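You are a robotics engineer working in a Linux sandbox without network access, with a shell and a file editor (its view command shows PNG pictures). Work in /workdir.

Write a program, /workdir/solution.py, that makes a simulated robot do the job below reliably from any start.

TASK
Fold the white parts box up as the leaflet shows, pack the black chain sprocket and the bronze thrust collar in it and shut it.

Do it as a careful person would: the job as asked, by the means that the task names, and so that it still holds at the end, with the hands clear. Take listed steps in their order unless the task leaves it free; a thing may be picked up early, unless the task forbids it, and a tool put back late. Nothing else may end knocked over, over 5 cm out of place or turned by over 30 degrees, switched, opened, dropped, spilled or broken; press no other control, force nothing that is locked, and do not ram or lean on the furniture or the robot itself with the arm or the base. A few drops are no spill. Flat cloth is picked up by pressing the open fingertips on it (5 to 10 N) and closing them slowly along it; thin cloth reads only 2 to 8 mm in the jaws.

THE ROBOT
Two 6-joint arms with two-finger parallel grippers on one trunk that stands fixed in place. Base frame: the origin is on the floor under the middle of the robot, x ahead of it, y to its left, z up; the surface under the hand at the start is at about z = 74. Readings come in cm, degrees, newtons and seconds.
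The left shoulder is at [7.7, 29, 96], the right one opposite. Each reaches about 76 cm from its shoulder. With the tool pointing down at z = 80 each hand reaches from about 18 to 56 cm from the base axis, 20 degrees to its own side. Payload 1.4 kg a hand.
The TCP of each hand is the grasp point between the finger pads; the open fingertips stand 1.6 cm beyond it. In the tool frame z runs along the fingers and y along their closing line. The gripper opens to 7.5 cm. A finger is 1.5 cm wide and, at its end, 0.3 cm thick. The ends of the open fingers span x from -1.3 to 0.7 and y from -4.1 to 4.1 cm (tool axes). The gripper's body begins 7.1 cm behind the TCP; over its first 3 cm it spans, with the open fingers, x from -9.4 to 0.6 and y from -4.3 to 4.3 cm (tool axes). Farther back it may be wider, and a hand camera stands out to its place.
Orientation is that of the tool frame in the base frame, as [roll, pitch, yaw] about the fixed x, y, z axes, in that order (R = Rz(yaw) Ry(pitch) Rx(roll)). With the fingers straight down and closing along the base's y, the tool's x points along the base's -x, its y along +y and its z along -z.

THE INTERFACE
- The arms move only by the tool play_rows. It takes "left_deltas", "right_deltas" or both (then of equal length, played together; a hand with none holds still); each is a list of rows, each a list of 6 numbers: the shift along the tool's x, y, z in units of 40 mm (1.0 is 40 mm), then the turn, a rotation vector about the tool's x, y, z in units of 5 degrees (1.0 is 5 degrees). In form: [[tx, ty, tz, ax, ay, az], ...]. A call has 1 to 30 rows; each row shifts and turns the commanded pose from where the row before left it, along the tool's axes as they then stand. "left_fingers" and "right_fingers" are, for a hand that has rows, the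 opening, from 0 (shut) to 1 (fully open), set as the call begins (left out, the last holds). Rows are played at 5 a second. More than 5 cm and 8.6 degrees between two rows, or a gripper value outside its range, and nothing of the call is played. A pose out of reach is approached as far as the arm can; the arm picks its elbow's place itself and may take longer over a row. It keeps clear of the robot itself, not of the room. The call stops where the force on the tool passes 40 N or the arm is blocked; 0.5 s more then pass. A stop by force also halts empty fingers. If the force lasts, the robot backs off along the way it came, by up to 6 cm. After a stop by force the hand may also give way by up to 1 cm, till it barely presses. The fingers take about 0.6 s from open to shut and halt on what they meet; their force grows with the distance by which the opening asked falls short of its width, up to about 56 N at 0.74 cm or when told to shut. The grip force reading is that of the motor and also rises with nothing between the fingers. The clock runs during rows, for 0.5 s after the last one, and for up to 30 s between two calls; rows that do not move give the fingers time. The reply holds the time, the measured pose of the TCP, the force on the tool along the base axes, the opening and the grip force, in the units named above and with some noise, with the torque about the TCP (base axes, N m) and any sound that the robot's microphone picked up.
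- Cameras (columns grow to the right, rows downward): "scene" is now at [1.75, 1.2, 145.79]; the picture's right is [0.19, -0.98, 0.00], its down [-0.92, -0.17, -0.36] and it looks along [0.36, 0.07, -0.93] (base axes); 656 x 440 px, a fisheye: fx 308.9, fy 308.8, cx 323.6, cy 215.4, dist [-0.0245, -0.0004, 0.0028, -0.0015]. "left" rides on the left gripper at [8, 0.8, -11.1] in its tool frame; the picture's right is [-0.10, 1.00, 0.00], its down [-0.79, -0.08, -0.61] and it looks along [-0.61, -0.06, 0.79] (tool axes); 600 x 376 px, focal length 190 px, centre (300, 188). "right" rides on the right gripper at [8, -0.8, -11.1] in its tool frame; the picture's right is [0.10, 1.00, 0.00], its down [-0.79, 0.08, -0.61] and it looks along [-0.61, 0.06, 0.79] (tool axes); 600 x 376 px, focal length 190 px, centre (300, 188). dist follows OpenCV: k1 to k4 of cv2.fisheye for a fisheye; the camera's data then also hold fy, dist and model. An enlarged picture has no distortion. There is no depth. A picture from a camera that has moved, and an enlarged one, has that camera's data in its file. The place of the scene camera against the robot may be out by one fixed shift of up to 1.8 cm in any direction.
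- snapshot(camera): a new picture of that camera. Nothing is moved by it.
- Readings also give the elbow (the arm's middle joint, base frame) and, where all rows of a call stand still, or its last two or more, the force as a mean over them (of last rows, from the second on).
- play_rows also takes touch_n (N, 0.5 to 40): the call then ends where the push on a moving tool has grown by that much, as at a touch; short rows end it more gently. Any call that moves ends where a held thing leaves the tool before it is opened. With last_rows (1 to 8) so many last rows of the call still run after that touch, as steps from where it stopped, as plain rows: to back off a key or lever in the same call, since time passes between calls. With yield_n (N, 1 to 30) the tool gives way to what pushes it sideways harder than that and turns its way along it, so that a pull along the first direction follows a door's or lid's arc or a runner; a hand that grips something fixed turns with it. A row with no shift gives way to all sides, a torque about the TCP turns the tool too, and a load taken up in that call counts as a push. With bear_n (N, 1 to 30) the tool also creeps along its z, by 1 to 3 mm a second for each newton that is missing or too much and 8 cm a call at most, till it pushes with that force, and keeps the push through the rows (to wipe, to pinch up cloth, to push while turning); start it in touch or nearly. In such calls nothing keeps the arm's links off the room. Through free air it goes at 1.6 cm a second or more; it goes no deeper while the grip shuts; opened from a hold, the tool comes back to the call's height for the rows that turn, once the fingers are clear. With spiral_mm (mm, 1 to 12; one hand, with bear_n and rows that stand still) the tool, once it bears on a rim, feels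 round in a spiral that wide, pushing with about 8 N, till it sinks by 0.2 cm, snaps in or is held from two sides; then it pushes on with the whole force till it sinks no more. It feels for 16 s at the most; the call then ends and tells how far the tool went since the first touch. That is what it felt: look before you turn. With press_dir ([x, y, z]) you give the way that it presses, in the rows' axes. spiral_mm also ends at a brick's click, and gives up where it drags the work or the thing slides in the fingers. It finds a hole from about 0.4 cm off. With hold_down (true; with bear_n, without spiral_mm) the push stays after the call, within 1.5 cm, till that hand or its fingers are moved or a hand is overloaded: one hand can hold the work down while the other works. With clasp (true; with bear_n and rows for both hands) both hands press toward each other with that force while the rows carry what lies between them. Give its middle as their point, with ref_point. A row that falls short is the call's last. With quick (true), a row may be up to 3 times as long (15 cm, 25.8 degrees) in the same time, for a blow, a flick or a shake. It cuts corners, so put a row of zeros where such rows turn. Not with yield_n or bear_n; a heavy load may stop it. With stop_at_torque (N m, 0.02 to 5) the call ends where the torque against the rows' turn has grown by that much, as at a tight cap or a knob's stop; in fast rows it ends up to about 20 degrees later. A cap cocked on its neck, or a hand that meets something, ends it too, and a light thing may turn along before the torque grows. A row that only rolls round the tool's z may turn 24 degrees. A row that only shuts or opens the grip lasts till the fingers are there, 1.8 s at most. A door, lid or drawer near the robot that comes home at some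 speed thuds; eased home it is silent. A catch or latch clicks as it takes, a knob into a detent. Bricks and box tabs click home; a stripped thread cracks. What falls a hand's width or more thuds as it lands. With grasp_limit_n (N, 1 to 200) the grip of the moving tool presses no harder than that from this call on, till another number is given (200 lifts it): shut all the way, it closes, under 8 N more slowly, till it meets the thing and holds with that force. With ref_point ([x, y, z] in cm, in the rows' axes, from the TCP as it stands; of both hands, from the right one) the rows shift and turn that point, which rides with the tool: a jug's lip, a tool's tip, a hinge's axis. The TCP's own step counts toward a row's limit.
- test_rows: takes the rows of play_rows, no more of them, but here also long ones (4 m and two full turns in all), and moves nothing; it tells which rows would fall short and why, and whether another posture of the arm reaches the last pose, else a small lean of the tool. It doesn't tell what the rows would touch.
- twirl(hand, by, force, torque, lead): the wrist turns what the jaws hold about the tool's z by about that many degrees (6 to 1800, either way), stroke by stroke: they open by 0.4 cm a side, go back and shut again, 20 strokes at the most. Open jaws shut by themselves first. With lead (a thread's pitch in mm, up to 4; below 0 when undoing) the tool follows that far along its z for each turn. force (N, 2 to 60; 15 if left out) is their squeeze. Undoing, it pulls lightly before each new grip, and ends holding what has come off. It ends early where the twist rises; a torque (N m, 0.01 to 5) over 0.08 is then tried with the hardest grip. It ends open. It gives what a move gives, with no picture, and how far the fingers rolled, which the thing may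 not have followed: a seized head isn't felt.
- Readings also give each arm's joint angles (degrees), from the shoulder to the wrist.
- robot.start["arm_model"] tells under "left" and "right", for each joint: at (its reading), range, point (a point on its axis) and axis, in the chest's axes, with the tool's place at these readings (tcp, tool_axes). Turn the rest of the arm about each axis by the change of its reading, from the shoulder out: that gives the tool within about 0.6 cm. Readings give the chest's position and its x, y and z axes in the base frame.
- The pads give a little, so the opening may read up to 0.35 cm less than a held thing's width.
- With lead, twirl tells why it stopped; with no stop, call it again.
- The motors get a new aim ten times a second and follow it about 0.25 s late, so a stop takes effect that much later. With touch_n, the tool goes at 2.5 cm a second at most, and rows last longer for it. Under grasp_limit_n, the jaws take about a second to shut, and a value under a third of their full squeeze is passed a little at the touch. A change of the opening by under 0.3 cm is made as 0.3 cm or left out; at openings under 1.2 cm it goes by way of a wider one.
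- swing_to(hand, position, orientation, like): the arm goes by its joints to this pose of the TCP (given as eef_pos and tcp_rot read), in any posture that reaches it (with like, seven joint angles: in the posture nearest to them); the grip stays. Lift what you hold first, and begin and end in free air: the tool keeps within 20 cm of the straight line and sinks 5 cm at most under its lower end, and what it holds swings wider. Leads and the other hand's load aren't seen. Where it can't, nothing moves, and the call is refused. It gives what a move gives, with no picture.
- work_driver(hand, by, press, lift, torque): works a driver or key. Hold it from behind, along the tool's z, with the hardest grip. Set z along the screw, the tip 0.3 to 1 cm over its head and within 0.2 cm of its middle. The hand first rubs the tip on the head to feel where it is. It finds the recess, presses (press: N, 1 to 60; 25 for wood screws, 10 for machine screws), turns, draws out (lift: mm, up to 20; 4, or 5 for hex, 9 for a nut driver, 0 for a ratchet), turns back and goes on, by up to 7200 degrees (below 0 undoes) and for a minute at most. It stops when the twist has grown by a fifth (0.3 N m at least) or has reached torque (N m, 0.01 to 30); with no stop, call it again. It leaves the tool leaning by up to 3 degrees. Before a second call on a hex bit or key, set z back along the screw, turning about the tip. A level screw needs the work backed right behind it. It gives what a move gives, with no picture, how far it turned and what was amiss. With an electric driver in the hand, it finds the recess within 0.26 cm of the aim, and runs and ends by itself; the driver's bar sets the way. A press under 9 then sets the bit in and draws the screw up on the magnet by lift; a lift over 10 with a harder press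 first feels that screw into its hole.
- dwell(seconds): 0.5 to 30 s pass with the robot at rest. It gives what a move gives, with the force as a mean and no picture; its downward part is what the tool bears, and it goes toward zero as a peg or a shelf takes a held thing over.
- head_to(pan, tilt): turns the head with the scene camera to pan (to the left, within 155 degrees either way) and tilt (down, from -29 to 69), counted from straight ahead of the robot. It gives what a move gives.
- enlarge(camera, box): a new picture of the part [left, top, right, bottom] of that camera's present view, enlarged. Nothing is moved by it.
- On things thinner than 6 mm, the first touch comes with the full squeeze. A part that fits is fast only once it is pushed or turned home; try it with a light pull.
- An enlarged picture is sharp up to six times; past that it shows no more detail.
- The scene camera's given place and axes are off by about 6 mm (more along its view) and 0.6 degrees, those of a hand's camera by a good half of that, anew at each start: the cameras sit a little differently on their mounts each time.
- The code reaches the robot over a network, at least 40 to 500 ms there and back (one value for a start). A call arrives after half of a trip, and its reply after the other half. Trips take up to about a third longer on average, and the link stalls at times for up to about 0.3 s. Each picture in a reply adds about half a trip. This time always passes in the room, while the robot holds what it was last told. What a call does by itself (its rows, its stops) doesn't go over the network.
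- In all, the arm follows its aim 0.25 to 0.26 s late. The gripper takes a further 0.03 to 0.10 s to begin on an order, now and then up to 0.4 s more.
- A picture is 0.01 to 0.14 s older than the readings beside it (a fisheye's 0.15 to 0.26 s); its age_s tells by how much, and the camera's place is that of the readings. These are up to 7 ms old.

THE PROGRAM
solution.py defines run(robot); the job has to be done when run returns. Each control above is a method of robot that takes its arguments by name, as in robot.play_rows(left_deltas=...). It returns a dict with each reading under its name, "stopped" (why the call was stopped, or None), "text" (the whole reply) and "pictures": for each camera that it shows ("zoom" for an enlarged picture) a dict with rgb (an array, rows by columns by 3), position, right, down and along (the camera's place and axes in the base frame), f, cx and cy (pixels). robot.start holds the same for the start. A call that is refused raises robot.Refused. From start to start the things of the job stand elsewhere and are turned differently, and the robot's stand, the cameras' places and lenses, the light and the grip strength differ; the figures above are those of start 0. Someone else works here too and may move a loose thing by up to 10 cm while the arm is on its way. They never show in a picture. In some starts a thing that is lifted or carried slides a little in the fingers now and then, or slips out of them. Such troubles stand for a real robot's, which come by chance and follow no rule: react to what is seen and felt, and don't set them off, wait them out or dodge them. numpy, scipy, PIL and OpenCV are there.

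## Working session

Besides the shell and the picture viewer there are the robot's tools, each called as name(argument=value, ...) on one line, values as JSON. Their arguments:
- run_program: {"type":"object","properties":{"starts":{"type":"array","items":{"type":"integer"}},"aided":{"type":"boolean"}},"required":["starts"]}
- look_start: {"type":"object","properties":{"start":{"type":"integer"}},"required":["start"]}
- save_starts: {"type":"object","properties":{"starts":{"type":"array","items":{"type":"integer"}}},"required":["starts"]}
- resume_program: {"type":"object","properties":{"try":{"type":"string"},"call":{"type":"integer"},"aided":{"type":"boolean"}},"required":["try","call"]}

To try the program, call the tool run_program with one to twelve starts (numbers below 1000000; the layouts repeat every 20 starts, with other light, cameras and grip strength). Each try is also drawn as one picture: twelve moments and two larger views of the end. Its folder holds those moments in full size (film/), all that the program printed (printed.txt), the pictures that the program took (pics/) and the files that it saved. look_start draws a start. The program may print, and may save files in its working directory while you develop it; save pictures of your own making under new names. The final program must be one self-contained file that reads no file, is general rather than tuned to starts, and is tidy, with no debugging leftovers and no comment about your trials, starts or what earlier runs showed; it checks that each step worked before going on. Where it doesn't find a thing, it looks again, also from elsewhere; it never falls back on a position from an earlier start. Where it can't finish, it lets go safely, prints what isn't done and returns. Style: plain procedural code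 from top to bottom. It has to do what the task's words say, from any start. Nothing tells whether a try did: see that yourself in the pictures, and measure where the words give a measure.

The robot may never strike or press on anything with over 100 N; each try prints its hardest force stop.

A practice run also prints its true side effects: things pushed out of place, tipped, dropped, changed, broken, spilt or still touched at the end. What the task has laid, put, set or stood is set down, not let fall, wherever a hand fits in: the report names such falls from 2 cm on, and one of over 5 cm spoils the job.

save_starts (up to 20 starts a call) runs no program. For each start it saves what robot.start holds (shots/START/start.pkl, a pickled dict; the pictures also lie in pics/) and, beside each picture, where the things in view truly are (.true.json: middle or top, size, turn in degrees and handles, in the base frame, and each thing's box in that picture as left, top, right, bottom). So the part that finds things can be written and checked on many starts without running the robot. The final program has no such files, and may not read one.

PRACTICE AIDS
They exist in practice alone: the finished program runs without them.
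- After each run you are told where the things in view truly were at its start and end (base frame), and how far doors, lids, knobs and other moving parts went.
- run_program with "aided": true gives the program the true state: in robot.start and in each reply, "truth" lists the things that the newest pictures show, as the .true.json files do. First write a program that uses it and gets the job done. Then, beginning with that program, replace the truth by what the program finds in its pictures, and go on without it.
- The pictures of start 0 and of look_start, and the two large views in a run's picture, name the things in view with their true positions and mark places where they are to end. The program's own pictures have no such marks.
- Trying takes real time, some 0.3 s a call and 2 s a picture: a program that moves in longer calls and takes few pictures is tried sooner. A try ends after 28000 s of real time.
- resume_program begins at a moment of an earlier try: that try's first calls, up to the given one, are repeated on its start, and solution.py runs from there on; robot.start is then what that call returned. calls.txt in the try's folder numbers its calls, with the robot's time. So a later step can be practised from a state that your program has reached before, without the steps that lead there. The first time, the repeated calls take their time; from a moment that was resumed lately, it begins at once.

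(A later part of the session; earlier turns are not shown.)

```bash
cd /workdir && sed -n 1,330p solution.py
```

```text
"""Folds the white parts box, packs the sprocket and the collar in it and shuts it.

Lengths are in cm. The box frame has its origin on the table under the middle of the
box's floor, u across the box, v towards the lid and w up.
"""
from contextlib import suppress
from functools import partial
from itertools import product
from types import SimpleNamespace

import cv2
import numpy as np
from scipy.ndimage import map_coordinates
from scipy.spatial.transform import Rotation

TABLE = 74.0
HANDS = ("left", "right")
S = SimpleNamespace()  # the robot, its arms and the estimate of the scene


class Failed(Exception):
    """A step that can't be finished."""


# ---------------------------------------------------------------- arm geometry

JOINTS = [0, 1, 3, 4, 5, 6]  # the real joints among the seven that are read
OPEN = 7.5


def spin(axis, angle):
    """Rotation about x, y or z (0, 1, 2) by an angle or an array of angles."""
    R = np.zeros(np.shape(angle) + (3, 3))
    i, j = (axis + 1) % 3, (axis + 2) % 3
    R[..., axis, axis] = 1
    R[..., i, i] = R[..., j, j] = np.cos(angle)
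    R[..., j, i] = np.sin(angle)
    R[..., i, j] = -np.sin(angle)
    return R


def matrix(vector):
    return Rotation.from_rotvec(vector).as_matrix()


def rotvec(R):
    return Rotation.from_matrix(R).as_rotvec()


def norm(vectors):
    return np.linalg.norm(vectors, axis=-1)


def make_arm(start, hand):
    """Link lengths and joint ranges from the robot's own arm model."""
    model = start["arm_model"][hand]
    point, axis = np.array(model["point"])[JOINTS], np.array(model["axis"])[JOINTS]
    at = np.radians(model["at"])[JOINTS]
    wrist = point[5] + (point[4] - point[5]) @ axis[5] * axis[5]
    fore = point[3] - point[2]
    return SimpleNamespace(
        hand=hand,
        loaded=False,
        adrift=False,
        sign=axis[0, 2],
        base=np.r_[point[0, :2], point[1, 2]] + np.round(start["chest position"], 1),
        links=np.array([norm((point[1] - point[0])[:2]), norm(point[2] - point[1]),
                        norm(fore), norm(wrist - point[3])]),
        bend=at[1] + at[2] - np.arctan2(norm(fore[:2]), fore[2]),
        wrist=np.array(model["tool_axes"]) @ (wrist - model["tcp"]),
        limits=np.radians(model["range"])[JOINTS])


def forward(arm, q):
    """The joints' points and axes, the TCP and the tool's axes for joint angles q (..., 6)."""
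    q1, q2, q3, q4, q5, q6 = np.moveaxis(q, -1, 0)
    plane = spin(2, arm.sign * q1)
    points = [arm.base + 0 * plane[..., 0]]
    for length, pitch in zip(arm.links, (np.pi / 2, q2, q2 + q3 - arm.bend, q2 + q3 + q4)):
        points.append(points[-1] + length * (plane @ spin(1, pitch))[..., 2])
    pitched = plane @ spin(1, q2 + q3 + q4)
    R = pitched @ spin(0, arm.sign * (q5 - np.pi / 2)) @ spin(2, arm.sign * q6)
    axes = [arm.sign * plane[..., 2], plane[..., 1], plane[..., 1], plane[..., 1],
            arm.sign * pitched[..., 0], arm.sign * R[..., 2]]
    return np.stack(points + points[-1:], -2), np.stack(axes, -2), points[-1] - R @ arm.wrist, R


def inverse(arm, p, R):
    """Joint angles for TCP poses, without regard to the joints' ranges."""
    shoulder, upper, fore, drop = arm.links
    W = p + R @ arm.wrist - arm.base
    azimuth = np.arctan2(W[..., 1], W[..., 0])
    M = spin(2, -azimuth) @ R
    pitch = np.arctan2(M[..., 0, 2], M[..., 2, 2]) % (2 * np.pi)
    r = norm(W[..., :2]) - shoulder - drop * np.sin(pitch)
    z = W[..., 2] - drop * np.cos(pitch)
    elbow = np.arccos(np.clip((r * r + z * z - upper ** 2 - fore ** 2) / (2 * upper * fore), -1, 1))
    q2 = np.arctan2(r, z) - np.arctan2(fore * np.sin(elbow), upper + fore * np.cos(elbow))
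    q3 = elbow + arm.bend
    return np.stack([arm.sign * azimuth, q2, q3, pitch - q2 - q3,
                     np.pi / 2 - arm.sign * np.arcsin(M[..., 1, 2]),
                     arm.sign * np.arctan2(M[..., 1, 0], M[..., 1, 1])], -1)


def slack(arm, q):
    """How far (degrees) the joints are from their stops and the elbow from being stretched."""
    room = np.minimum(q - arm.limits[:, 0], arm.limits[:, 1] - q).min(-1)
    return np.degrees(np.minimum(room, q[..., 2] - arm.bend - 0.25))


def sag(arm, q):
    """By how much the links hang off the motors' angles under their weight."""
    points, axes, p, R = forward(arm, q)
    tool = p + R @ [-4.4, 0, -10]
    loads = np.stack([tool, points[..., 3, :], tool, tool, tool, tool], -2)
    torque = (np.cross(loads - points, [0, 0, -0.01]) * axes).sum(-1)
    return np.radians([0, 3, 0, 8.5, 6, 0]) * torque


def balls(arm, q, opening):
    """Spheres (x, y, z, radius) that fill out the gripper, the wrist and the arm."""
    finger = [(0.05, 0.12, 1.2, 0.45), (0.1, 0.3, -1, 0.6), (-2, 0.3, -1, 0.6), (-0.2, 0.6, -3.5, 0.9),
              (-2.2, 0.6, -3.5, 0.9), (-4.2, 0.6, -3.5, 0.9), (-0.5, 1.2, -6, 1.2), (-3.2, 1.2, -6, 1.2),
              (-5.8, 1.2, -6, 1.2), (-8.4, 1.2, -6.4, 1.2)]
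    tool = [(x, side * (opening / 2 + y), z, r) for x, y, z, r in finger for side in (1, -1)]
    tool += [(x, y, -8.6, 1.5) for x in (-8.2, -5.7, -3.2, -0.7) for y in (-3.4, 0, 3.4)]
    tool += [(-4.4, 0, z, 3.2) for z in (-11, -14, -17)]
    tool = np.array(tool + [(8.7, 0, -12, 1.8), (1.5, 0, -12.3, 0.6), (4.5, 0, -12.3, 0.6)])
    points, axes, p, R = forward(arm, q)
    shoulder, elbow, knuckle, wrist = np.moveaxis(points[..., 1:5, :], -2, 0)
    centres = [wrist - 2.4 * arm.sign * axes[..., 4, :], (wrist + knuckle) / 2]
    centres += [elbow + (knuckle - elbow) * t for t in np.linspace(0, 1, 7)]
    centres += [shoulder + (elbow - shoulder) * t for t in (0.3, 0.5, 0.7, 0.85)]
    centres = np.concatenate([p[..., None, :] + tool[:, :3] @ np.swapaxes(R, -1, -2),
                              np.stack(centres, -2)], -2)
    return centres, np.r_[tool[:, 3], 3.0, 3.0, [3.5] * 11]


# ---------------------------------------------------------------- the blank

HALF_CARD = 0.15


def mirrored(half):
    return half + [(-u, v) for u, v in reversed(half)]


def make_panels():
    """Each panel: its parent, a point on its crease, the way it lies from there, its outline."""
    panels = {
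        "floor": (None, (0, 0), (0, 1), mirrored([(7.65, -7.65), (7.65, 7.65)])),
        "front": ("floor", (0, -7.65), (0, -1), mirrored([(7.82, -13.19), (7.82, -7.65)])),
        "top": ("front", (0, -13.19), (0, -1), mirrored([(7.45, -13.84), (7.45, -13.19)])),
        "inner": ("top", (0, -13.84), (0, -1), mirrored([(7.1, -19.2), (7.42, -13.84)])),
        "back": ("floor", (0, 7.65), (0, 1), mirrored([(7.66, 7.65), (7.66, 13.14)])),
        "lid": ("back", (0, 13.14), (0, 1), mirrored([(7.25, 13.14), (7.25, 27.49)])),
        "flap": ("lid", (0, 27.49), (0, 1), mirrored([(6.76, 27.49), (5.56, 32.2)]))}
    side = [(7.65, -7.35), (13.17, -7.35), (13.17, 7.35), (7.65, 7.35)]
    ear = [(8.0, 7.35), (12.98, 7.35), (12.98, 11.33), (11.98, 13.35), (8.0, 13.35)]
    wing = [(7.22, 13.84), (8.14, 14.04), (9.23, 14.77), (10.57, 16.43), (11.9, 19.0), (11.9, 25.05),
            (7.22, 26.89)]
    for s in (-1, 1):
        panels["side", s] = ("floor", (s * 7.65, 0), (s, 0), np.array(side)[::s] * (s, 1))
        panels["wing", s] = ("lid", (s * 7.22, 0), (s, 0), np.array(wing)[::s] * (s, 1))
        for t in (-1, 1):
            panels["ear", s, t] = (("side", s), (0, t * 7.35), (0, t), np.array(ear)[::s * t] * (s, t))
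    return panels


PANELS = make_panels()
NAMES = list(PANELS)


def lineage(name):
    return [] if name is None else [name] + lineage(PANELS[name][0])


MOVES = np.array([[crease in lineage(name) for crease in NAMES] for name in NAMES])


def list_edges(step=0.5):
    """Points along the floor's slots, both rims of all cut edges and the creases; their normals and panels."""
    points, normals = [], []
    for s in (-1, 1):
        points += [(s * u, -7 - 0.24 * t, HALF_CARD) for u in np.arange(2.8, 5.7, step) for t in (-1, 1)]
        normals += [(0, t, 0) for _ in np.arange(2.8, 5.7, step) for t in (-1, 1)]
        points += [(s * 4.2 - 1.8 * t, -7, HALF_CARD) for t in (-1, 1)] * 4
        normals += [(t, 0, 0) for t in (-1, 1)] * 4
    owners = [0] * len(points)
    for k, (name, (_, _, _, outline)) in enumerate(PANELS.items()):
        creases = [PANELS[other][1:3] for other in NAMES[1:] if name in (other, PANELS[other][0])]
        for a, b in zip(np.array(outline), np.roll(outline, -1, axis=0)):
            length = norm(b - a)
            folded = any(max(abs((a - at) @ out), abs((b - at) @ out)) < 0.1 for at, out in creases)
            count = int(length / step / (1 + 0.5 * folded)) * (length > 1)
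            for t in (np.arange(count) + 0.8) / (count + 0.6):
                u, v = a + (b - a) * t
                tab = name == "inner" and v < -19.19 and 2.2 < abs(u) < 6.1
                if not tab or 2.8 < abs(u) < 5.5:
                    for w in (0,) if folded else (HALF_CARD, -HALF_CARD):
                        points.append((u, v - 0.3 * tab, w))
                        normals.append(((b - a)[1] / length, (a - b)[0] / length, 0))
                        owners.append(k)
    return np.array(points), np.array(normals), np.array(owners)


EDGE, EDGE_OUT, EDGE_PANEL = list_edges()
EDGE_FOLDED = EDGE[:, 2] == 0

# The estimate: the box's x, y and yaw, its creases' angles, each arm's joint offsets and camera
# mount, the scene camera's mount, and the play of the joints in the newest picture.
POSE = slice(0, 3)
CREASES = slice(3, 17)
MOUNT = {"left": slice(17, 29), "right": slice(29, 41), "scene": slice(41, 47)}
PLAY = slice(47, 53)
SLOT = {name: 2 + k for k, name in enumerate(NAMES)}


def angle(name):
    return np.degrees(S.x[SLOT[name]])


def assume(names, degrees):
    S.x[[SLOT[name] for name in names]] = np.radians(degrees)


def panel_frames(x):
    """For each panel, the rotation and shift from the flat blank to the room, and its crease."""
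    turns, shifts = [spin(2, x[2])], [np.array([x[0], x[1], TABLE + HALF_CARD])]
    axes, pivots = [np.array([0, 0, 1.0])], [shifts[0]]
    for name in NAMES[1:]:
        parent, at, out, _ = PANELS[name]
        R, t = turns[NAMES.index(parent)], shifts[NAMES.index(parent)]
        at, axis = np.array([*at, 0]), np.array([out[1], -out[0], 0.0])
        fold = spin(int(out[0] != 0), x[SLOT[name]] * axis.sum())
        turns.append(R @ fold)
        shifts.append(t + R @ (at - fold @ at))
        axes.append(R @ axis)
        pivots.append(t + R @ at)
    return np.array(turns), np.array(shifts), np.array(axes), np.array(pivots)


# ---------------------------------------------------------------- moving the arms

LAG_UP = np.radians([0.42, 1.12, 0.85, 1.25, 1.1, 0.9])  # how far friction makes the joints trail
LAG_DOWN = np.radians([0.45, 1.45, 1.05, 1.3, 1.1, 1.0])
BACKLASH = np.array([0.42, 0.08, 0.04, 0.03, 0.13, 0.07])  # the links trail by this share of it again
STIFFNESS = np.array([70, 80, 80, 10, 10, 10]) * 100.0  # N cm per radian
DOWN = np.diag([-1.0, 1, -1])
TIP = np.array([0.05, 0, 1.6])  # between the fingertips, in the tool frame


def other(arm):
    return S.arms[HANDS[arm.hand == "left"]]


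def read(reply):
    """Takes in the readings of a reply."""
    for hand, arm in S.arms.items():
        R = Rotation.from_euler("xyz", reply[hand + "_tcp_rot"], degrees=True).as_matrix()
        arm.q = inverse(arm, np.array(reply[hand + "_eef_pos"]), R)
        arm.opening, arm.felt = reply[hand + "_opening"], np.array(reply[hand + "_force"])
        if reply["stopped"]:
            arm.sent, arm.adrift = arm.q, True
    return reply


def to_room(points, R):
    """Poses in the box frame as poses in the room."""
    turn = spin(2, S.x[2])
    return np.array(points, float) @ turn.T + [S.x[0], S.x[1], TABLE], turn @ R


def to_box(point, R):
    turn = spin(2, S.x[2])
    return (point - [S.x[0], S.x[1], TABLE]) @ turn, turn.T @ R


def aims_for(arm, points, R, at=TIP):
    """The joint readings at which the tool's point `at` truly is at these poses in the room."""
    q = inverse(arm, points - R @ at, R)
    return q - S.x[MOUNT[arm.hand]][:6] - sag(arm, q)


def pose_at(arm, aim, at=TIP):
    _, _, p, R = forward(arm, link_angles(arm, aim, 0, S.x))
    return p + R @ at, R


def where(arm, at=TIP):
    """Where a point of the tool is now, in the box frame."""
    _, _, p, R = forward(arm, link_angles(arm, arm.q, arm.sent - arm.q, S.x))
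    return (p + R @ at - [S.x[0], S.x[1], TABLE]) @ spin(2, S.x[2])


def straight(start, poses, speed, turn_speed):
    """A pose for each row along straight lines from start through these poses."""
    points, turns = [], []
    for (p0, R0), (p1, R1) in zip([start] + poses, poses):
        turn = rotvec(R0.T @ R1)
        count = int(max(norm(p1 - p0) / speed, np.degrees(norm(turn)) / turn_speed) * 5) + 1
        shares = np.arange(1, count + 1)[:, None] / count
        points.append(p0 + (p1 - p0) * shares)
        turns.append(R0 @ matrix(turn * shares))
    return np.concatenate(points), np.concatenate(turns)


def rows_for(arm, aims, force=None, at=TIP):
    """The rows that run the joints through these aims, leading them by their lag and by the force to be given."""
    if slack(arm, np.array(aims)).min() < -2:
        raise Failed(f"a pose is out of the {arm.hand} arm's reach")
    start_force = arm.force
    arm.force = start_force if force is None else spin(2, S.x[2]) @ force
    rows, (_, _, p0, R0) = [], forward(arm, arm.sent)
    for k, aim in enumerate(aims):
        points, axes, p, R = forward(arm, aim)
        push = start_force + (arm.force - start_force) * (k + 1) / len(aims)
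        give = np.cross(axes, p + R @ at - points) @ push / STIFFNESS
        arm.lag = np.clip(arm.lag + 12 * (aim - arm.aim), -LAG_DOWN, LAG_UP)
        arm.aim, arm.sent = aim, np.clip(aim + arm.lag * (1 + BACKLASH) + give, *arm.limits.T)
        for p1, R1 in zip(*straight((p0, R0), [forward(arm, arm.sent)[2:]], 24, 42)):
            rows.append(np.r_[(p1 - p0) @ R0 / 4, np.degrees(rotvec(R0.T @ R1)) / 5].tolist())
            p0, R0 = p1, R1
    return rows


def play(arm, aims, opening=None, force=None, at=TIP, **options):
    """Runs an arm through these aims and checks that it gets there."""
    start_force, rows = arm.force, rows_for(arm, aims, force, at)
    if opening is not None:
```

run_program(starts=[110,111,112,113,114,115,116,117,118,119,120,121], aided=false)

```text
start 110: the program ran to its end; ended at 1124 s after 599 calls; force stops 1, the hardest at 40 N; side effects: none; picture: runs/103_start110/film.png
truly, at the start (base frame, cm): white parts box middle [40.4, 20.8, 74.1], turned 7.0 degrees; black chain sprocket middle [46.7, -24.2, 74.8], turned 79.0 degrees; white parts box inside top [40.4, 21.0, 74.3], turned 7.0 degrees; bronze thrust collar middle [60.4, -11.4, 74.8], turned -62.0 degrees; white parts box left front ear middle [31.4, 9.3, 74.1], turned to -0.0 degrees (shut 90.0, open 0.0); white parts box left side middle [30.1, 19.5, 74.1], turned to -0.0 degrees (shut 90.0, open 0.0); white parts box front wall middle [41.7, 10.4, 74.1], turned to -0.0 degrees (shut 90.0, open 0.0); white parts box wall top middle [42.1, 7.4, 74.1], turned to -0.0 degrees (shut 90.0, open 0.0); white parts box inner wall middle [42.5, 4.4, 74.1], turned to -0.0 degrees (shut 90.0, open 0.0); white parts box left back ear middle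 [28.8, 29.7, 74.1], turned to 0.0 degrees (shut 90.0, open 0.0); white parts box back wall middle [39.1, 31.1, 74.1], turned to -0.0 degrees (shut 90.0, open 0.0); white parts box right front ear middle [52.0, 11.9, 74.1], turned to -0.0 degrees (shut 90.0, open 0.0); white parts box right side middle [50.8, 22.1, 74.1], turned to -0.0 degrees (shut 90.0, open 0.0); white parts box left lid wing middle [28.6, 40.1, 74.1], turned to 0.0 degrees (shut 90.0, open 0.0); white parts box right back ear middle [49.5, 32.3, 74.1], turned to 0.0 degrees (shut 90.0, open 0.0); white parts box lid middle [37.9, 41.0, 74.1], turned to 0.0 degrees (shut 90.0, open 0.0)
truly, at the end (base frame, cm): white parts box middle [39.5, 0.7, 74.1], turned -6.0 degrees; black chain sprocket middle [36.9, 0.9, 75.1], turned 113.0 degrees; white parts box inside top [39.5, 0.9, 74.3], turned -6.0 degrees; bronze thrust collar middle [42.2, -2.1, 75.1], turned 4.0 degrees; white parts box left back ear middle [35.7, 8.5, 76.8], turned to 89.5 degrees (shut 90.0, open 0.0); white parts box wall top middle [38.7, -6.6, 79.7], turned to 90.3 degrees (shut 90.0, open 0.0); white parts box front wall middle [38.7, -6.9, 76.9], turned to 89.5 degrees (shut 90.0, open 0.0); white parts box back wall middle [40.4, 8.4, 76.9], turned to 87.9 degrees (shut 90.0, open 0.0); white parts box inner wall middle [38.8, -6.2, 76.9], turned to 88.9 degrees (shut 90.0, open 0.0); white parts box lid flap middle [38.8, -5.8, 76.7], turned to 85.0 degrees (shut 90.0, open 0.0); white parts box right back ear middle [45.0, 7.5, 76.9], turned to 89.5 degrees (shut 90.0, open 0.0); white parts box left lid wing middle [32.4, 2.0, 77.2], turned to 89.8 degrees (shut 90.0, open 0.0); white parts box left side middle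 [32.0, 1.5, 76.9], turned to 91.0 degrees (shut 90.0, open 0.0); white parts box lid middle [39.6, 1.4, 79.3], turned to 94.8 degrees (shut 90.0, open 0.0)
truly, parts that move: white parts box left front ear turns from 90 (shut) to 0 (open) degrees: -0 at the start, -0.3 to 146.1 on the way, 89.6 at the end; white parts box left side turns from 90 (shut) to 0 (open) degrees: -0 at the start, -0 to 134.3 on the way, 91 at the end; white parts box front wall turns from 90 (shut) to 0 (open) degrees: -0 at the start, -0.1 to 90.6 on the way, 89.5 at the end; white parts box wall top turns from 90 (shut) to 0 (open) degrees: -0 at the start, -0.3 to 92.1 on the way, 90.3 at the end; white parts box inner wall turns from 90 (shut) to 0 (open) degrees: -0 at the start, -0 to 137.1 on the way, 88.9 at the end; white parts box left back ear turns from 90 (shut) to 0 (open) degrees: 0 at the start, -0.3 to 150.1 on the way, 89.5 at the end; white parts box back wall turns from 90 (shut) to 0 (open) degrees: -0 at the start, -1.3 to 90.5 on the way, 87.9 at the end; white parts box right front ear turns from 90 (shut) to 0 (open) degrees: -0 at the start, -0 to 147.4 on the way, 89.6 at the end
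The box is folded, packed and shut.

start 111: the program ran to its end; ended at 1459 s after 733 calls; force stops 2, the hardest at 40 N; side effects: none; picture: runs/103_start111/film.png
truly, at the start (base frame, cm): white parts box middle [28.4, 18.3, 74.1], turned -17.0 degrees; black chain sprocket middle [36.8, -6.3, 74.8], turned 120.0 degrees; white parts box inside top [28.4, 18.4, 74.3], turned -17.0 degrees; bronze thrust collar middle [27.3, -12.2, 74.8], turned -147.0 degrees; white parts box back wall middle [31.5, 28.2, 74.1], turned to -0.0 degrees (shut 90.0, open 0.0); white parts box right back ear middle [41.4, 25.0, 74.1], turned to 0.0 degrees (shut 90.0, open 0.0); white parts box right side middle [38.3, 15.2, 74.1], turned to -0.0 degrees (shut 90.0, open 0.0); white parts box left back ear middle [21.5, 31.2, 74.1], turned to 0.0 degrees (shut 90.0, open 0.0); white parts box left side middle [18.4, 21.4, 74.1], turned to -0.0 degrees (shut 90.0, open 0.0); white parts box lid middle [34.4, 37.7, 74.1], turned to 0.0 degrees (shut 90.0, open 0.0); white parts box right lid wing middle [43.4, 35.2, 74.1], turned to 0.0 degrees (shut 90.0, open 0.0); white parts box front wall middle [25.3, 8.3, 74.1], turned to -0.0 degrees (shut 90.0, open 0.0); white parts box left lid wing middle [25.7, 40.8, 74.1], turned to 0.0 degrees (shut 90.0, open 0.0); white parts box right front ear middle [35.2, 5.4, 74.1], turned to -0.0 degrees (shut 90.0, open 0.0); white parts box wall top middle [24.3, 5.4, 74.1], turned to -0.0 degrees (shut 90.0, open 0.0); white parts box left front ear middle [15.4, 11.6, 74.1], turned to -0.0 degrees (shut 90.0, open 0.0)
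truly, at the end (base frame, cm): white parts box middle [40.2, -2.8, 74.1], turned -3.0 degrees; black chain sprocket middle [37.8, -2.9, 75.1], turned 171.0 degrees; white parts box inside top [40.2, -2.6, 74.3], turned -3.0 degrees; bronze thrust collar middle [43.5, -5.3, 75.1], turned -98.0 degrees; white parts box wall top middle [39.8, -10.1, 79.7], turned to 84.1 degrees (shut 90.0, open 0.0); white parts box front wall middle [39.8, -10.4, 76.9], turned to 89.5 degrees (shut 90.0, open 0.0); white parts box inner wall middle [39.8, -9.7, 77.0], turned to 95.1 degrees (shut 90.0, open 0.0); white parts box lid flap middle [39.8, -9.3, 76.8], turned to 86.0 degrees (shut 90.0, open 0.0); white parts box left back ear middle [35.8, 4.8, 76.9], turned to 89.5 degrees (shut 90.0, open 0.0); white parts box back wall middle [40.6, 5.0, 76.9], turned to 88.2 degrees (shut 90.0, open 0.0); white parts box left side middle [32.5, -2.4, 76.9], turned to 89.6 degrees (shut 90.0, open 0.0); white parts box left lid wing middle [32.9, -2.0, 77.3], turned to 88.1 degrees (shut 90.0, open 0.0); white parts box lid middle [40.2, -2.1, 79.4], turned to 93.9 degrees (shut 90.0, open 0.0); white parts box right back ear middle [45.3, 4.3, 76.9], turned to 90.2 degrees (shut 90.0, open 0.0); box leaflet middle [68.3, 30.9, 87.3], turned -92.0 degrees
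truly, parts that move: white parts box back wall turns from 90 (shut) to 0 (open) degrees: -0 at the start, -3.1 to 90.5 on the way, 88.2 at the end; white parts box right back ear turns from 90 (shut) to 0 (open) degrees: 0 at the start, 0 to 151.8 on the way, 90.2 at the end; white parts box right side turns from 90 (shut) to 0 (open) degrees: -0 at the start, -0 to 133.4 on the way, 89.6 at the end; white parts box left back ear turns from 90 (shut) to 0 (open) degrees: 0 at the start, 0 to 149 on the way, 89.5 at the end; white parts box left side turns from 90 (shut) to 0 (open) degrees: -0 at the start, -0 to 131 on the way, 89.6 at the end; white parts box lid turns from 90 (shut) to 0 (open) degrees: 0 at the start, -0.7 to 93.9 on the way, 93.9 at the end; white parts box right lid wing turns from 90 (shut) to 0 (open) degrees: 0 at the start, 0 to 157.9 on the way, 91.4 at the end; white parts box front wall turns from 90 (shut) to 0 (open) degrees: -0 at the start, -0.1 to 90.6 on the way, 89.5 at the end
the tabs haven't clicked; trying again
the holding hand has slipped off the front wall; trying again
The box is folded, packed and shut.

start 112: the program ran to its end; ended at 1127 s after 589 calls; force stops 1, the hardest at 40 N; side effects: none; picture: runs/103_start112/film.png
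truly, at the start (base frame, cm): white parts box middle [40.9, 16.2, 74.1], turned -27.0 degrees; black chain sprocket middle [37.1, -7.8, 74.8], turned 108.0 degrees; white parts box inside top [40.9, 16.3, 74.3], turned -27.0 degrees; bronze thrust collar middle [54.0, -16.6, 74.8], turned -32.0 degrees; white parts box left side middle [31.6, 20.9, 74.1], turned to -0.0 degrees (shut 90.0, open 0.0); white parts box left front ear middle [26.9, 11.8, 74.1], turned to -0.0 degrees (shut 90.0, open 0.0); white parts box front wall middle [36.1, 6.9, 74.1], turned to -0.0 degrees (shut 90.0, open 0.0); white parts box left back ear middle [36.3, 30.1, 74.1], turned to 0.0 degrees (shut 90.0, open 0.0); white parts box back wall middle [45.6, 25.5, 74.1], turned to -0.0 degrees (shut 90.0, open 0.0); white parts box wall top middle [34.7, 4.2, 74.1], turned to -0.0 degrees (shut 90.0, open 0.0); white parts box right side middle [50.1, 11.4, 74.1], turned to -0.0 degrees (shut 90.0, open 0.0); white parts box inner wall middle [33.3, 1.4, 74.1], turned to -0.0 degrees (shut 90.0, open 0.0); white parts box right front ear middle [45.4, 2.3, 74.1], turned to -0.0 degrees (shut 90.0, open 0.0); white parts box right back ear middle [54.8, 20.6, 74.1], turned to 0.0 degrees (shut 90.0, open 0.0); white parts box left lid wing middle [42.0, 38.8, 74.1], turned to 0.0 degrees (shut 90.0, open 0.0); white parts box lid middle [50.1, 34.3, 74.1], turned to 0.0 degrees (shut 90.0, open 0.0)
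truly, at the end (base frame, cm): white parts box middle [39.5, -4.4, 74.1], turned -4.0 degrees; black chain sprocket middle [36.3, -4.6, 75.1], turned 162.0 degrees; white parts box inside top [39.5, -4.3, 74.3], turned -4.0 degrees; bronze thrust collar middle [42.2, -7.3, 75.1], turned -7.0 degrees; white parts box wall top middle [39.0, -11.8, 79.7], turned to 89.9 degrees (shut 90.0, open 0.0); white parts box front wall middle [39.0, -12.1, 76.9], turned to 89.5 degrees (shut 90.0, open 0.0); white parts box inner wall middle [39.1, -11.4, 76.9], turned to 89.3 degrees (shut 90.0, open 0.0); white parts box lid flap middle [39.1, -10.9, 76.7], turned to 85.2 degrees (shut 90.0, open 0.0); white parts box left side middle [31.9, -3.9, 76.9], turned to 90.9 degrees (shut 90.0, open 0.0); white parts box left lid wing middle [32.5, -3.5, 77.2], turned to 94.0 degrees (shut 90.0, open 0.0); white parts box lid middle [39.6, -3.7, 79.3], turned to 94.6 degrees (shut 90.0, open 0.0); white parts box left back ear middle [35.3, 3.2, 76.9], turned to 89.5 degrees (shut 90.0, open 0.0); white parts box back wall middle [40.0, 3.3, 76.9], turned to 87.9 degrees (shut 90.0, open 0.0); white parts box right lid wing middle [46.7, -4.4, 77.2], turned to 91.6 degrees (shut 90.0, open 0.0); white parts box right side middle [47.2, -4.9, 76.9], turned to 89.7 degrees (shut 90.0, open 0.0); white parts box right back ear middle [44.7, 2.6, 76.9], turned to 89.5 degrees (shut 90.0, open 0.0)
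truly, parts that move: white parts box left side turns from 90 (shut) to 0 (open) degrees: -0 at the start, -0 to 135.6 on the way, 90.9 at the end; white parts box left front ear turns from 90 (shut) to 0 (open) degrees: -0 at the start, -2.4 to 146.3 on the way, 89.6 at the end; white parts box front wall turns from 90 (shut) to 0 (open) degrees: -0 at the start, -0.3 to 90.6 on the way, 89.5 at the end; white parts box left back ear turns from 90 (shut) to 0 (open) degrees: 0 at the start, -2.3 to 149.7 on the way, 89.5 at the end; white parts box back wall turns from 90 (shut) to 0 (open) degrees: -0 at the start, -2.2 to 90.5 on the way, 87.9 at the end; white parts box wall top turns from 90 (shut) to 0 (open) degrees: -0 at the start, -0.3 to 91.6 on the way, 89.9 at the end; white parts box right side turns from 90 (shut) to 0 (open) degrees: -0 at the start, -0 to 135.6 on the way, 89.7 at the end; white parts box inner wall turns from 90 (shut) to 0 (open) degrees: -0 at the start, -0 to 136.8 on the way, 89.3 at the end
the left hand stopped short: stopped in row 2 (left hand): the force on the tool passed its limit at 40 N (the readings are from after the stop); the commanded pose is now the measured one; trying again
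The box is folded, packed and shut.

start 113: the program ran to its end; ended at 1101 s after 587 calls; force stops 2, the hardest at 40 N; side effects: none; picture: runs/103_start113/film.png
truly, at the start (base frame, cm): white parts box middle [39.7, 19.6, 74.1], turned -4.0 degrees; black chain sprocket middle [48.2, -5.5, 74.8], turned -56.0 degrees; white parts box inside top [39.7, 19.8, 74.3], turned -4.0 degrees; bronze thrust collar middle [44.9, -15.3, 74.8], turned 146.0 degrees; white parts box left side middle [29.3, 20.3, 74.1], turned to -0.0 degrees (shut 90.0, open 0.0); white parts box back wall middle [40.4, 30.0, 74.1], turned to -0.0 degrees (shut 90.0, open 0.0); white parts box left back ear middle [30.0, 30.5, 74.1], turned to 0.0 degrees (shut 90.0, open 0.0); white parts box front wall middle [38.9, 9.2, 74.1], turned to -0.0 degrees (shut 90.0, open 0.0); white parts box right side middle [50.0, 18.9, 74.1], turned to -0.0 degrees (shut 90.0, open 0.0); white parts box left front ear middle [28.6, 10.1, 74.1], turned to -0.0 degrees (shut 90.0, open 0.0); white parts box wall top middle [38.7, 6.1, 74.1], turned to -0.0 degrees (shut 90.0, open 0.0); white parts box right back ear middle [50.7, 29.1, 74.1], turned to 0.0 degrees (shut 90.0, open 0.0); white parts box right front ear middle [49.3, 8.6, 74.1], turned to -0.0 degrees (shut 90.0, open 0.0); white parts box inner wall middle [38.5, 3.1, 74.1], turned to -0.0 degrees (shut 90.0, open 0.0); white parts box lid middle [41.1, 39.9, 74.1], turned to 0.0 degrees (shut 90.0, open 0.0); white parts box left lid wing middle [31.8, 40.8, 74.1], turned to 0.0 degrees (shut 90.0, open 0.0)
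truly, at the end (base frame, cm): white parts box middle [37.4, 4.6, 74.1], turned -4.0 degrees; black chain sprocket middle [34.7, 4.4, 75.1], turned -2.0 degrees; white parts box inside top [37.4, 4.8, 74.3], turned -4.0 degrees; bronze thrust collar middle [40.0, 1.3, 75.1], turned 165.0 degrees; white parts box left back ear middle [33.3, 12.3, 76.8], turned to 89.5 degrees (shut 90.0, open 0.0); white parts box back wall middle [37.9, 12.4, 76.9], turned to 87.8 degrees (shut 90.0, open 0.0); white parts box right back ear middle [42.6, 11.6, 76.9], turned to 89.6 degrees (shut 90.0, open 0.0); white parts box left lid wing middle [30.2, 5.5, 77.5], turned to 90.1 degrees (shut 90.0, open 0.0); white parts box lid middle [37.4, 5.4, 79.6], turned to 92.8 degrees (shut 90.0, open 0.0); white parts box left side middle [29.8, 5.2, 76.9], turned to 91.2 degrees (shut 90.0, open 0.0); white parts box wall top middle [36.9, -2.7, 79.7], turned to 83.2 degrees (shut 90.0, open 0.0); white parts box front wall middle [36.9, -3.0, 76.9], turned to 89.5 degrees (shut 90.0, open 0.0); white parts box inner wall middle [36.9, -2.3, 77.0], turned to 96.0 degrees (shut 90.0, open 0.0); white parts box lid flap middle [37.0, -1.9, 77.2], turned to 87.0 degrees (shut 90.0, open 0.0); white parts box right lid wing middle [44.3, 4.6, 77.5], turned to 97.3 degrees (shut 90.0, open 0.0); white parts box right side middle [45.1, 4.1, 76.9], turned to 89.3 degrees (shut 90.0, open 0.0)
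truly, parts that move: white parts box left side turns from 90 (shut) to 0 (open) degrees: -0 at the start, -0 to 133.7 on the way, 91.2 at the end; white parts box back wall turns from 90 (shut) to 0 (open) degrees: -0 at the start, -1.9 to 90.5 on the way, 87.8 at the end; white parts box left back ear turns from 90 (shut) to 0 (open) degrees: 0 at the start, 0 to 149.9 on the way, 89.5 at the end; white parts box front wall turns from 90 (shut) to 0 (open) degrees: -0 at the start, -0.1 to 90.5 on the way, 89.5 at the end; white parts box right side turns from 90 (shut) to 0 (open) degrees: -0 at the start, -0 to 128.7 on the way, 89.3 at the end; white parts box left front ear turns from 90 (shut) to 0 (open) degrees: -0 at the start, -0 to 146.2 on the way, 89.6 at the end; white parts box wall top turns from 90 (shut) to 0 (open) degrees: -0 at the start, -0.3 to 84.7 on the way, 83.2 at the end; white parts box right back ear turns from 90 (shut) to 0 (open) degrees: 0 at the start, 0 to 150.9 on the way, 89.6 at the end
the left hand stopped short: stopped in row 2 (left hand): the force on the tool passed its limit at 40 N (the readings are from after the stop); the commanded pose is now the measured one; trying again
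The box is folded, packed and shut.

start 114: the program ran to its end; ended at 1100 s after 569 calls; force stops 1, the hardest at 40 N; side effects: none; picture: runs/103_start114/film.png
truly, at the start (base frame, cm): white parts box middle [32.8, 12.2, 74.1], turned -37.0 degrees; black chain sprocket middle [24.3, -14.6, 74.8], turned -173.0 degrees; white parts box inside top [32.9, 12.3, 74.3], turned -37.0 degrees; bronze thrust collar middle [48.2, -5.2, 74.8], turned 149.0 degrees; white parts box right front ear middle [34.9, -2.2, 74.1], turned to -0.0 degrees (shut 90.0, open 0.0); white parts box inner wall middle [22.8, -1.0, 74.1], turned to -0.0 degrees (shut 90.0, open 0.0); white parts box wall top middle [24.7, 1.4, 74.1], turned to -0.0 degrees (shut 90.0, open 0.0); white parts box front wall middle [26.5, 3.9, 74.1], turned to -0.0 degrees (shut 90.0, open 0.0); white parts box left side middle [24.5, 18.5, 74.1], turned to -0.0 degrees (shut 90.0, open 0.0); white parts box right side middle [41.2, 5.9, 74.1], turned to -0.0 degrees (shut 90.0, open 0.0); white parts box back wall middle [39.1, 20.5, 74.1], turned to -0.0 degrees (shut 90.0, open 0.0); white parts box left back ear middle [30.7, 26.7, 74.1], turned to 0.0 degrees (shut 90.0, open 0.0); white parts box left front ear middle [18.4, 10.3, 74.1], turned to -0.0 degrees (shut 90.0, open 0.0); white parts box right back ear middle [47.3, 14.1, 74.1], turned to 0.0 degrees (shut 90.0, open 0.0); white parts box lid middle [45.1, 28.4, 74.1], turned to 0.0 degrees (shut 90.0, open 0.0); white parts box left lid wing middle [37.9, 34.3, 74.1], turned to 0.0 degrees (shut 90.0, open 0.0)
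truly, at the end (base frame, cm): white parts box middle [36.7, -0.7, 74.1], turned -12.0 degrees; black chain sprocket middle [34.2, -0.7, 75.1], turned -137.0 degrees; white parts box inside top [36.7, -0.5, 74.3], turned -12.0 degrees; bronze thrust collar middle [39.4, -3.7, 75.1], turned -164.0 degrees; white parts box wall top middle [35.2, -7.9, 79.7], turned to 80.3 degrees (shut 90.0, open 0.0); white parts box front wall middle [35.1, -8.2, 76.9], turned to 89.6 degrees (shut 90.0, open 0.0); white parts box inner wall middle [35.3, -7.5, 77.0], turned to 98.9 degrees (shut 90.0, open 0.0); white parts box left back ear middle [33.7, 7.5, 76.9], turned to 89.5 degrees (shut 90.0, open 0.0); white parts box lid flap middle [35.4, -7.1, 76.7], turned to 85.1 degrees (shut 90.0, open 0.0); white parts box back wall middle [38.3, 6.9, 76.9], turned to 87.9 degrees (shut 90.0, open 0.0); white parts box right back ear middle [42.9, 5.5, 76.9], turned to 89.5 degrees (shut 90.0, open 0.0); white parts box left lid wing middle [29.8, 1.2, 77.2], turned to 92.1 degrees (shut 90.0, open 0.0); white parts box left side middle [29.3, 0.9, 76.9], turned to 90.8 degrees (shut 90.0, open 0.0); white parts box lid middle [36.9, 0.0, 79.3], turned to 94.7 degrees (shut 90.0, open 0.0); white parts box right side middle [44.2, -2.3, 76.9], turned to 89.7 degrees (shut 90.0, open 0.0); white parts box right lid wing middle [43.8, -1.7, 77.2], turned to 90.8 degrees (shut 90.0, open 0.0)
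truly, parts that move: white parts box right front ear turns from 90 (shut) to 0 (open) degrees: -0 at the start, -0 to 147.5 on the way, 89.6 at the end; white parts box inner wall turns from 90 (shut) to 0 (open) degrees: -0 at the start, -0 to 125.2 on the way, 98.9 at the end; white parts box wall top turns from 90 (shut) to 0 (open) degrees: -0 at the start, -0.3 to 80.7 on the way, 80.3 at the end; white parts box front wall turns from 90 (shut) to 0 (open) degrees: -0 at the start, -0.2 to 90.5 on the way, 89.6 at the end; white parts box left side turns from 90 (shut) to 0 (open) degrees: -0 at the start, -0 to 128.4 on the way, 90.8 at the end; white parts box right side turns from 90 (shut) to 0 (open) degrees: -0 at the start, -0 to 129 on the way, 89.7 at the end; white parts box back wall turns from 90 (shut) to 0 (open) degrees: -0 at the start, -5.4 to 90.5 on the way, 87.9 at the end; white parts box left back ear turns from 90 (shut) to 0 (open) degrees: 0 at the start, 0 to 151.4 on the way, 89.5 at the end
The box is folded, packed and shut.

start 115: the program ran to its end; ended at 1218 s after 605 calls; force stops 0; side effects: none; picture: runs/103_start115/film.png
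truly, at the start (base frame, cm): white parts box middle [31.9, 14.1, 74.1], turned 25.0 degrees; black chain sprocket middle [29.7, -11.8, 74.8], turned -180.0 degrees; white parts box inside top [31.8, 14.2, 74.3], turned 25.0 degrees; bronze thrust collar middle [47.4, -9.5, 74.8], turned 122.0 degrees; white parts box right side middle [41.4, 18.4, 74.1], turned to -0.0 degrees (shut 90.0, open 0.0); white parts box back wall middle [27.6, 23.5, 74.1], turned to -0.0 degrees (shut 90.0, open 0.0); white parts box right back ear middle [37.1, 27.7, 74.1], turned to 0.0 degrees (shut 90.0, open 0.0); white parts box front wall middle [36.2, 4.6, 74.1], turned to -0.0 degrees (shut 90.0, open 0.0); white parts box right front ear middle [45.6, 9.1, 74.1], turned to -0.0 degrees (shut 90.0, open 0.0); white parts box wall top middle [37.5, 1.8, 74.1], turned to -0.0 degrees (shut 90.0, open 0.0); white parts box left side middle [22.4, 9.7, 74.1], turned to -0.0 degrees (shut 90.0, open 0.0); white parts box left back ear middle [18.2, 19.1, 74.1], turned to 0.0 degrees (shut 90.0, open 0.0); white parts box inner wall middle [38.8, -1.0, 74.1], turned to -0.0 degrees (shut 90.0, open 0.0); white parts box left front ear middle [26.7, 0.4, 74.1], turned to -0.0 degrees (shut 90.0, open 0.0); white parts box lid middle [23.4, 32.5, 74.1], turned to -0.0 degrees (shut 90.0, open 0.0); white parts box right lid wing middle [31.8, 36.7, 74.1], turned to 0.0 degrees (shut 90.0, open 0.0)
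truly, at the end (base frame, cm): white parts box middle [39.6, 2.0, 74.1], turned -3.0 degrees; black chain sprocket middle [36.6, 2.1, 75.1], turned -131.0 degrees; white parts box inside top [39.6, 2.1, 74.3], turned -3.0 degrees; bronze thrust collar middle [42.8, -1.2, 75.1], turned -175.0 degrees; white parts box left back ear middle [35.3, 9.5, 76.8], turned to 89.6 degrees (shut 90.0, open 0.0); white parts box back wall middle [40.0, 9.7, 76.9], turned to 88.8 degrees (shut 90.0, open 0.0); white parts box wall top middle [39.3, -5.4, 79.7], turned to 87.0 degrees (shut 90.0, open 0.0); white parts box right back ear middle [44.7, 9.1, 76.9], turned to 89.5 degrees (shut 90.0, open 0.0); white parts box front wall middle [39.3, -5.7, 76.9], turned to 89.5 degrees (shut 90.0, open 0.0); white parts box inner wall middle [39.3, -5.0, 77.0], turned to 92.3 degrees (shut 90.0, open 0.0); white parts box left lid wing middle [32.6, 2.7, 77.2], turned to 93.1 degrees (shut 90.0, open 0.0); white parts box lid flap middle [39.3, -4.6, 76.8], turned to 86.4 degrees (shut 90.0, open 0.0); white parts box left side middle [32.1, 2.3, 76.9], turned to 91.2 degrees (shut 90.0, open 0.0); white parts box lid middle [39.7, 2.6, 79.4], turned to 93.6 degrees (shut 90.0, open 0.0); box leaflet middle [66.4, 21.4, 87.3], turned -82.0 degrees
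truly, parts that move: white parts box right side turns from 90 (shut) to 0 (open) degrees: -0 at the start, -0 to 135.6 on the way, 89.6 at the end; white parts box back wall turns from 90 (shut) to 0 (open) degrees: -0 at the start, -3.6 to 90.5 on the way, 88.8 at the end; white parts box right back ear turns from 90 (shut) to 0 (open) degrees: 0 at the start, -2.4 to 149.1 on the way, 89.5 at the end; white parts box front wall turns from 90 (shut) to 0 (open) degrees: -0 at the start, -0.1 to 90.5 on the way, 89.5 at the end; white parts box right front ear turns from 90 (shut) to 0 (open) degrees: -0 at the start, -2.4 to 148 on the way, 89.6 at the end; white parts box wall top turns from 90 (shut) to 0 (open) degrees: -0 at the start, -0.4 to 88.5 on the way, 87 at the end; white parts box left side turns from 90 (shut) to 0 (open) degrees: -0 at the start, -0 to 133.6 on the way, 91.2 at the end; white parts box left back ear turns from 90 (shut) to 0 (open) degrees: 0 at the start, 0 to 150.4 on the way, 89.6 at the end
The box is folded, packed and shut.

start 116: the program ran to its end; ended at 1177 s after 612 calls; force stops 1, the hardest at 40 N; side effects: none; picture: runs/103_start116/film.png
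truly, at the start (base frame, cm): white parts box middle [41.6, 17.2, 74.1], turned 23.0 degrees; black chain sprocket middle [39.6, -10.8, 74.8], turned 36.0 degrees; white parts box inside top [41.5, 17.4, 74.3], turned 23.0 degrees; bronze thrust collar middle [55.8, -18.3, 74.8], turned 134.0 degrees; white parts box left back ear middle [28.0, 22.6, 74.1], turned to 0.0 degrees (shut 90.0, open 0.0); white parts box left side middle [32.0, 13.2, 74.1], turned to -0.0 degrees (shut 90.0, open 0.0); white parts box back wall middle [37.5, 26.8, 74.1], turned to -0.0 degrees (shut 90.0, open 0.0); white parts box left lid wing middle [24.9, 32.6, 74.1], turned to 0.0 degrees (shut 90.0, open 0.0); white parts box lid middle [33.6, 35.9, 74.1], turned to 0.0 degrees (shut 90.0, open 0.0); white parts box left front ear middle [36.0, 3.7, 74.1], turned to -0.0 degrees (shut 90.0, open 0.0); white parts box right back ear middle [47.1, 30.7, 74.1], turned to 0.0 degrees (shut 90.0, open 0.0); white parts box front wall middle [45.7, 7.6, 74.1], turned to -0.0 degrees (shut 90.0, open 0.0); white parts box right side middle [51.2, 21.3, 74.1], turned to -0.0 degrees (shut 90.0, open 0.0); white parts box wall top middle [46.9, 4.8, 74.1], turned to -0.0 degrees (shut 90.0, open 0.0); white parts box right lid wing middle [42.1, 39.9, 74.1], turned to 0.0 degrees (shut 90.0, open 0.0); white parts box right front ear middle [55.2, 11.9, 74.1], turned to -0.0 degrees (shut 90.0, open 0.0)
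truly, at the end (base frame, cm): white parts box middle [38.4, -2.2, 74.1], turned -3.0 degrees; black chain sprocket middle [35.3, -2.0, 75.1], turned 96.0 degrees; white parts box inside top [38.4, -2.0, 74.3], turned -3.0 degrees; bronze thrust collar middle [41.0, -4.5, 75.1], turned -149.0 degrees; white parts box wall top middle [38.1, -9.5, 79.7], turned to 89.5 degrees (shut 90.0, open 0.0); white parts box front wall middle [38.0, -9.8, 76.9], turned to 89.5 degrees (shut 90.0, open 0.0); white parts box inner wall middle [38.1, -9.1, 76.9], turned to 89.8 degrees (shut 90.0, open 0.0); white parts box lid flap middle [38.1, -8.7, 76.8], turned to 85.6 degrees (shut 90.0, open 0.0); white parts box left back ear middle [34.2, 5.4, 76.8], turned to 89.5 degrees (shut 90.0, open 0.0); white parts box back wall middle [38.8, 5.6, 76.9], turned to 87.8 degrees (shut 90.0, open 0.0); white parts box left side middle [30.9, -1.8, 76.9], turned to 91.1 degrees (shut 90.0, open 0.0); white parts box left lid wing middle [31.2, -1.3, 77.3], turned to 88.3 degrees (shut 90.0, open 0.0); white parts box lid middle [38.5, -1.5, 79.4], turned to 94.2 degrees (shut 90.0, open 0.0); white parts box right back ear middle [43.5, 4.9, 76.9], turned to 89.5 degrees (shut 90.0, open 0.0); white parts box right lid wing middle [45.6, -2.1, 77.3], turned to 91.6 degrees (shut 90.0, open 0.0); white parts box right side middle [46.1, -2.6, 76.9], turned to 89.6 degrees (shut 90.0, open 0.0)
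truly, parts that move: white parts box left back ear turns from 90 (shut) to 0 (open) degrees: 0 at the start, 0 to 150.1 on the way, 89.5 at the end; white parts box left side turns from 90 (shut) to 0 (open) degrees: -0 at the start, -0 to 132.1 on the way, 91.1 at the end; white parts box back wall turns from 90 (shut) to 0 (open) degrees: -0 at the start, -1.3 to 90.5 on the way, 87.8 at the end; white parts box left lid wing turns from 90 (shut) to 0 (open) degrees: 0 at the start, 0 to 151.8 on the way, 88.3 at the end; white parts box lid turns from 90 (shut) to 0 (open) degrees: 0 at the start, -0.3 to 94.2 on the way, 94.2 at the end; white parts box left front ear turns from 90 (shut) to 0 (open) degrees: -0 at the start, -0 to 146.9 on the way, 89.6 at the end; white parts box right back ear turns from 90 (shut) to 0 (open) degrees: 0 at the start, -0.8 to 146.7 on the way, 89.5 at the end; white parts box front wall turns from 90 (shut) to 0 (open) degrees: -0 at the start, -0.3 to 90.6 on the way, 89.5 at the end
The box is folded, packed and shut.

start 117: the program ran to its end; ended at 1131 s after 602 calls; force stops 0; side effects: none; picture: runs/103_start117/film.png
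truly, at the start (base frame, cm): white parts box middle [30.8, 15.1, 74.1], turned -18.0 degrees; black chain sprocket middle [26.0, -8.8, 74.8], turned 90.0 degrees; white parts box inside top [30.8, 15.2, 74.3], turned -18.0 degrees; bronze thrust collar middle [57.7, -8.2, 74.8], turned 108.0 degrees; white parts box left side middle [20.8, 18.2, 74.1], turned to -0.0 degrees (shut 90.0, open 0.0); white parts box back wall middle [33.9, 25.0, 74.1], turned to -0.0 degrees (shut 90.0, open 0.0); white parts box front wall middle [27.6, 5.1, 74.1], turned to -0.0 degrees (shut 90.0, open 0.0); white parts box left back ear middle [23.9, 28.0, 74.1], turned to 0.0 degrees (shut 90.0, open 0.0); white parts box inner wall middle [25.8, -0.7, 74.1], turned to -0.0 degrees (shut 90.0, open 0.0); white parts box right side middle [40.7, 11.9, 74.1], turned to -0.0 degrees (shut 90.0, open 0.0); white parts box left front ear middle [17.7, 8.4, 74.1], turned to -0.0 degrees (shut 90.0, open 0.0); white parts box wall top middle [26.7, 2.2, 74.1], turned to -0.0 degrees (shut 90.0, open 0.0); white parts box right front ear middle [37.6, 2.2, 74.1], turned to -0.0 degrees (shut 90.0, open 0.0); white parts box right back ear middle [43.8, 21.7, 74.1], turned to 0.0 degrees (shut 90.0, open 0.0); white parts box lid middle [36.9, 34.5, 74.1], turned to 0.0 degrees (shut 90.0, open 0.0); white parts box left lid wing middle [28.1, 37.6, 74.1], turned to 0.0 degrees (shut 90.0, open 0.0)
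truly, at the end (base frame, cm): white parts box middle [35.6, -6.2, 74.1], turned -9.0 degrees; black chain sprocket middle [32.9, -6.2, 75.1], turned 120.0 degrees; white parts box inside top [35.6, -6.0, 74.3], turned -9.0 degrees; bronze thrust collar middle [38.6, -9.3, 75.1], turned 161.0 degrees; white parts box wall top middle [34.5, -13.5, 79.6], turned to 91.5 degrees (shut 90.0, open 0.0); white parts box front wall middle [34.4, -13.8, 76.9], turned to 89.5 degrees (shut 90.0, open 0.0); white parts box inner wall middle [34.6, -13.1, 76.9], turned to 87.8 degrees (shut 90.0, open 0.0); white parts box lid flap middle [34.6, -12.7, 77.0], turned to 86.2 degrees (shut 90.0, open 0.0); white parts box lid middle [35.7, -5.5, 79.5], turned to 93.6 degrees (shut 90.0, open 0.0); white parts box left side middle [28.0, -5.1, 76.9], turned to 89.5 degrees (shut 90.0, open 0.0); white parts box left lid wing middle [28.6, -4.7, 77.4], turned to 90.1 degrees (shut 90.0, open 0.0); white parts box right lid wing middle [42.8, -6.9, 77.4], turned to 90.5 degrees (shut 90.0, open 0.0); white parts box right side middle [43.1, -7.4, 76.9], turned to 91.2 degrees (shut 90.0, open 0.0); white parts box left back ear middle [32.0, 1.8, 76.9], turned to 89.5 degrees (shut 90.0, open 0.0); white parts box back wall middle [36.8, 1.5, 76.9], turned to 87.8 degrees (shut 90.0, open 0.0); white parts box right back ear middle [41.3, 0.3, 76.8], turned to 89.5 degrees (shut 90.0, open 0.0)
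truly, parts that move: white parts box left side turns from 90 (shut) to 0 (open) degrees: -0 at the start, -0 to 127.2 on the way, 89.5 at the end; white parts box back wall turns from 90 (shut) to 0 (open) degrees: -0 at the start, -3 to 90.5 on the way, 87.8 at the end; white parts box front wall turns from 90 (shut) to 0 (open) degrees: -0 at the start, -0.2 to 90.5 on the way, 89.5 at the end; white parts box left back ear turns from 90 (shut) to 0 (open) degrees: 0 at the start, 0 to 150.1 on the way, 89.5 at the end; white parts box inner wall turns from 90 (shut) to 0 (open) degrees: -0 at the start, -0 to 109.7 on the way, 87.8 at the end; white parts box right side turns from 90 (shut) to 0 (open) degrees: -0 at the start, -0 to 131.6 on the way, 91.2 at the end; white parts box left front ear turns from 90 (shut) to 0 (open) degrees: -0 at the start, -0 to 146.4 on the way, 89.6 at the end; white parts box wall top turns from 90 (shut) to 0 (open) degrees: -0 at the start, -0.3 to 92.3 on the way, 91.5 at the end
the part isn't in the fingers; trying again
The box is folded, packed and shut.

start 118: the program ran to its end; ended at 155 s after 95 calls; force stops 0; side effects: none; picture: runs/103_start118/film.png
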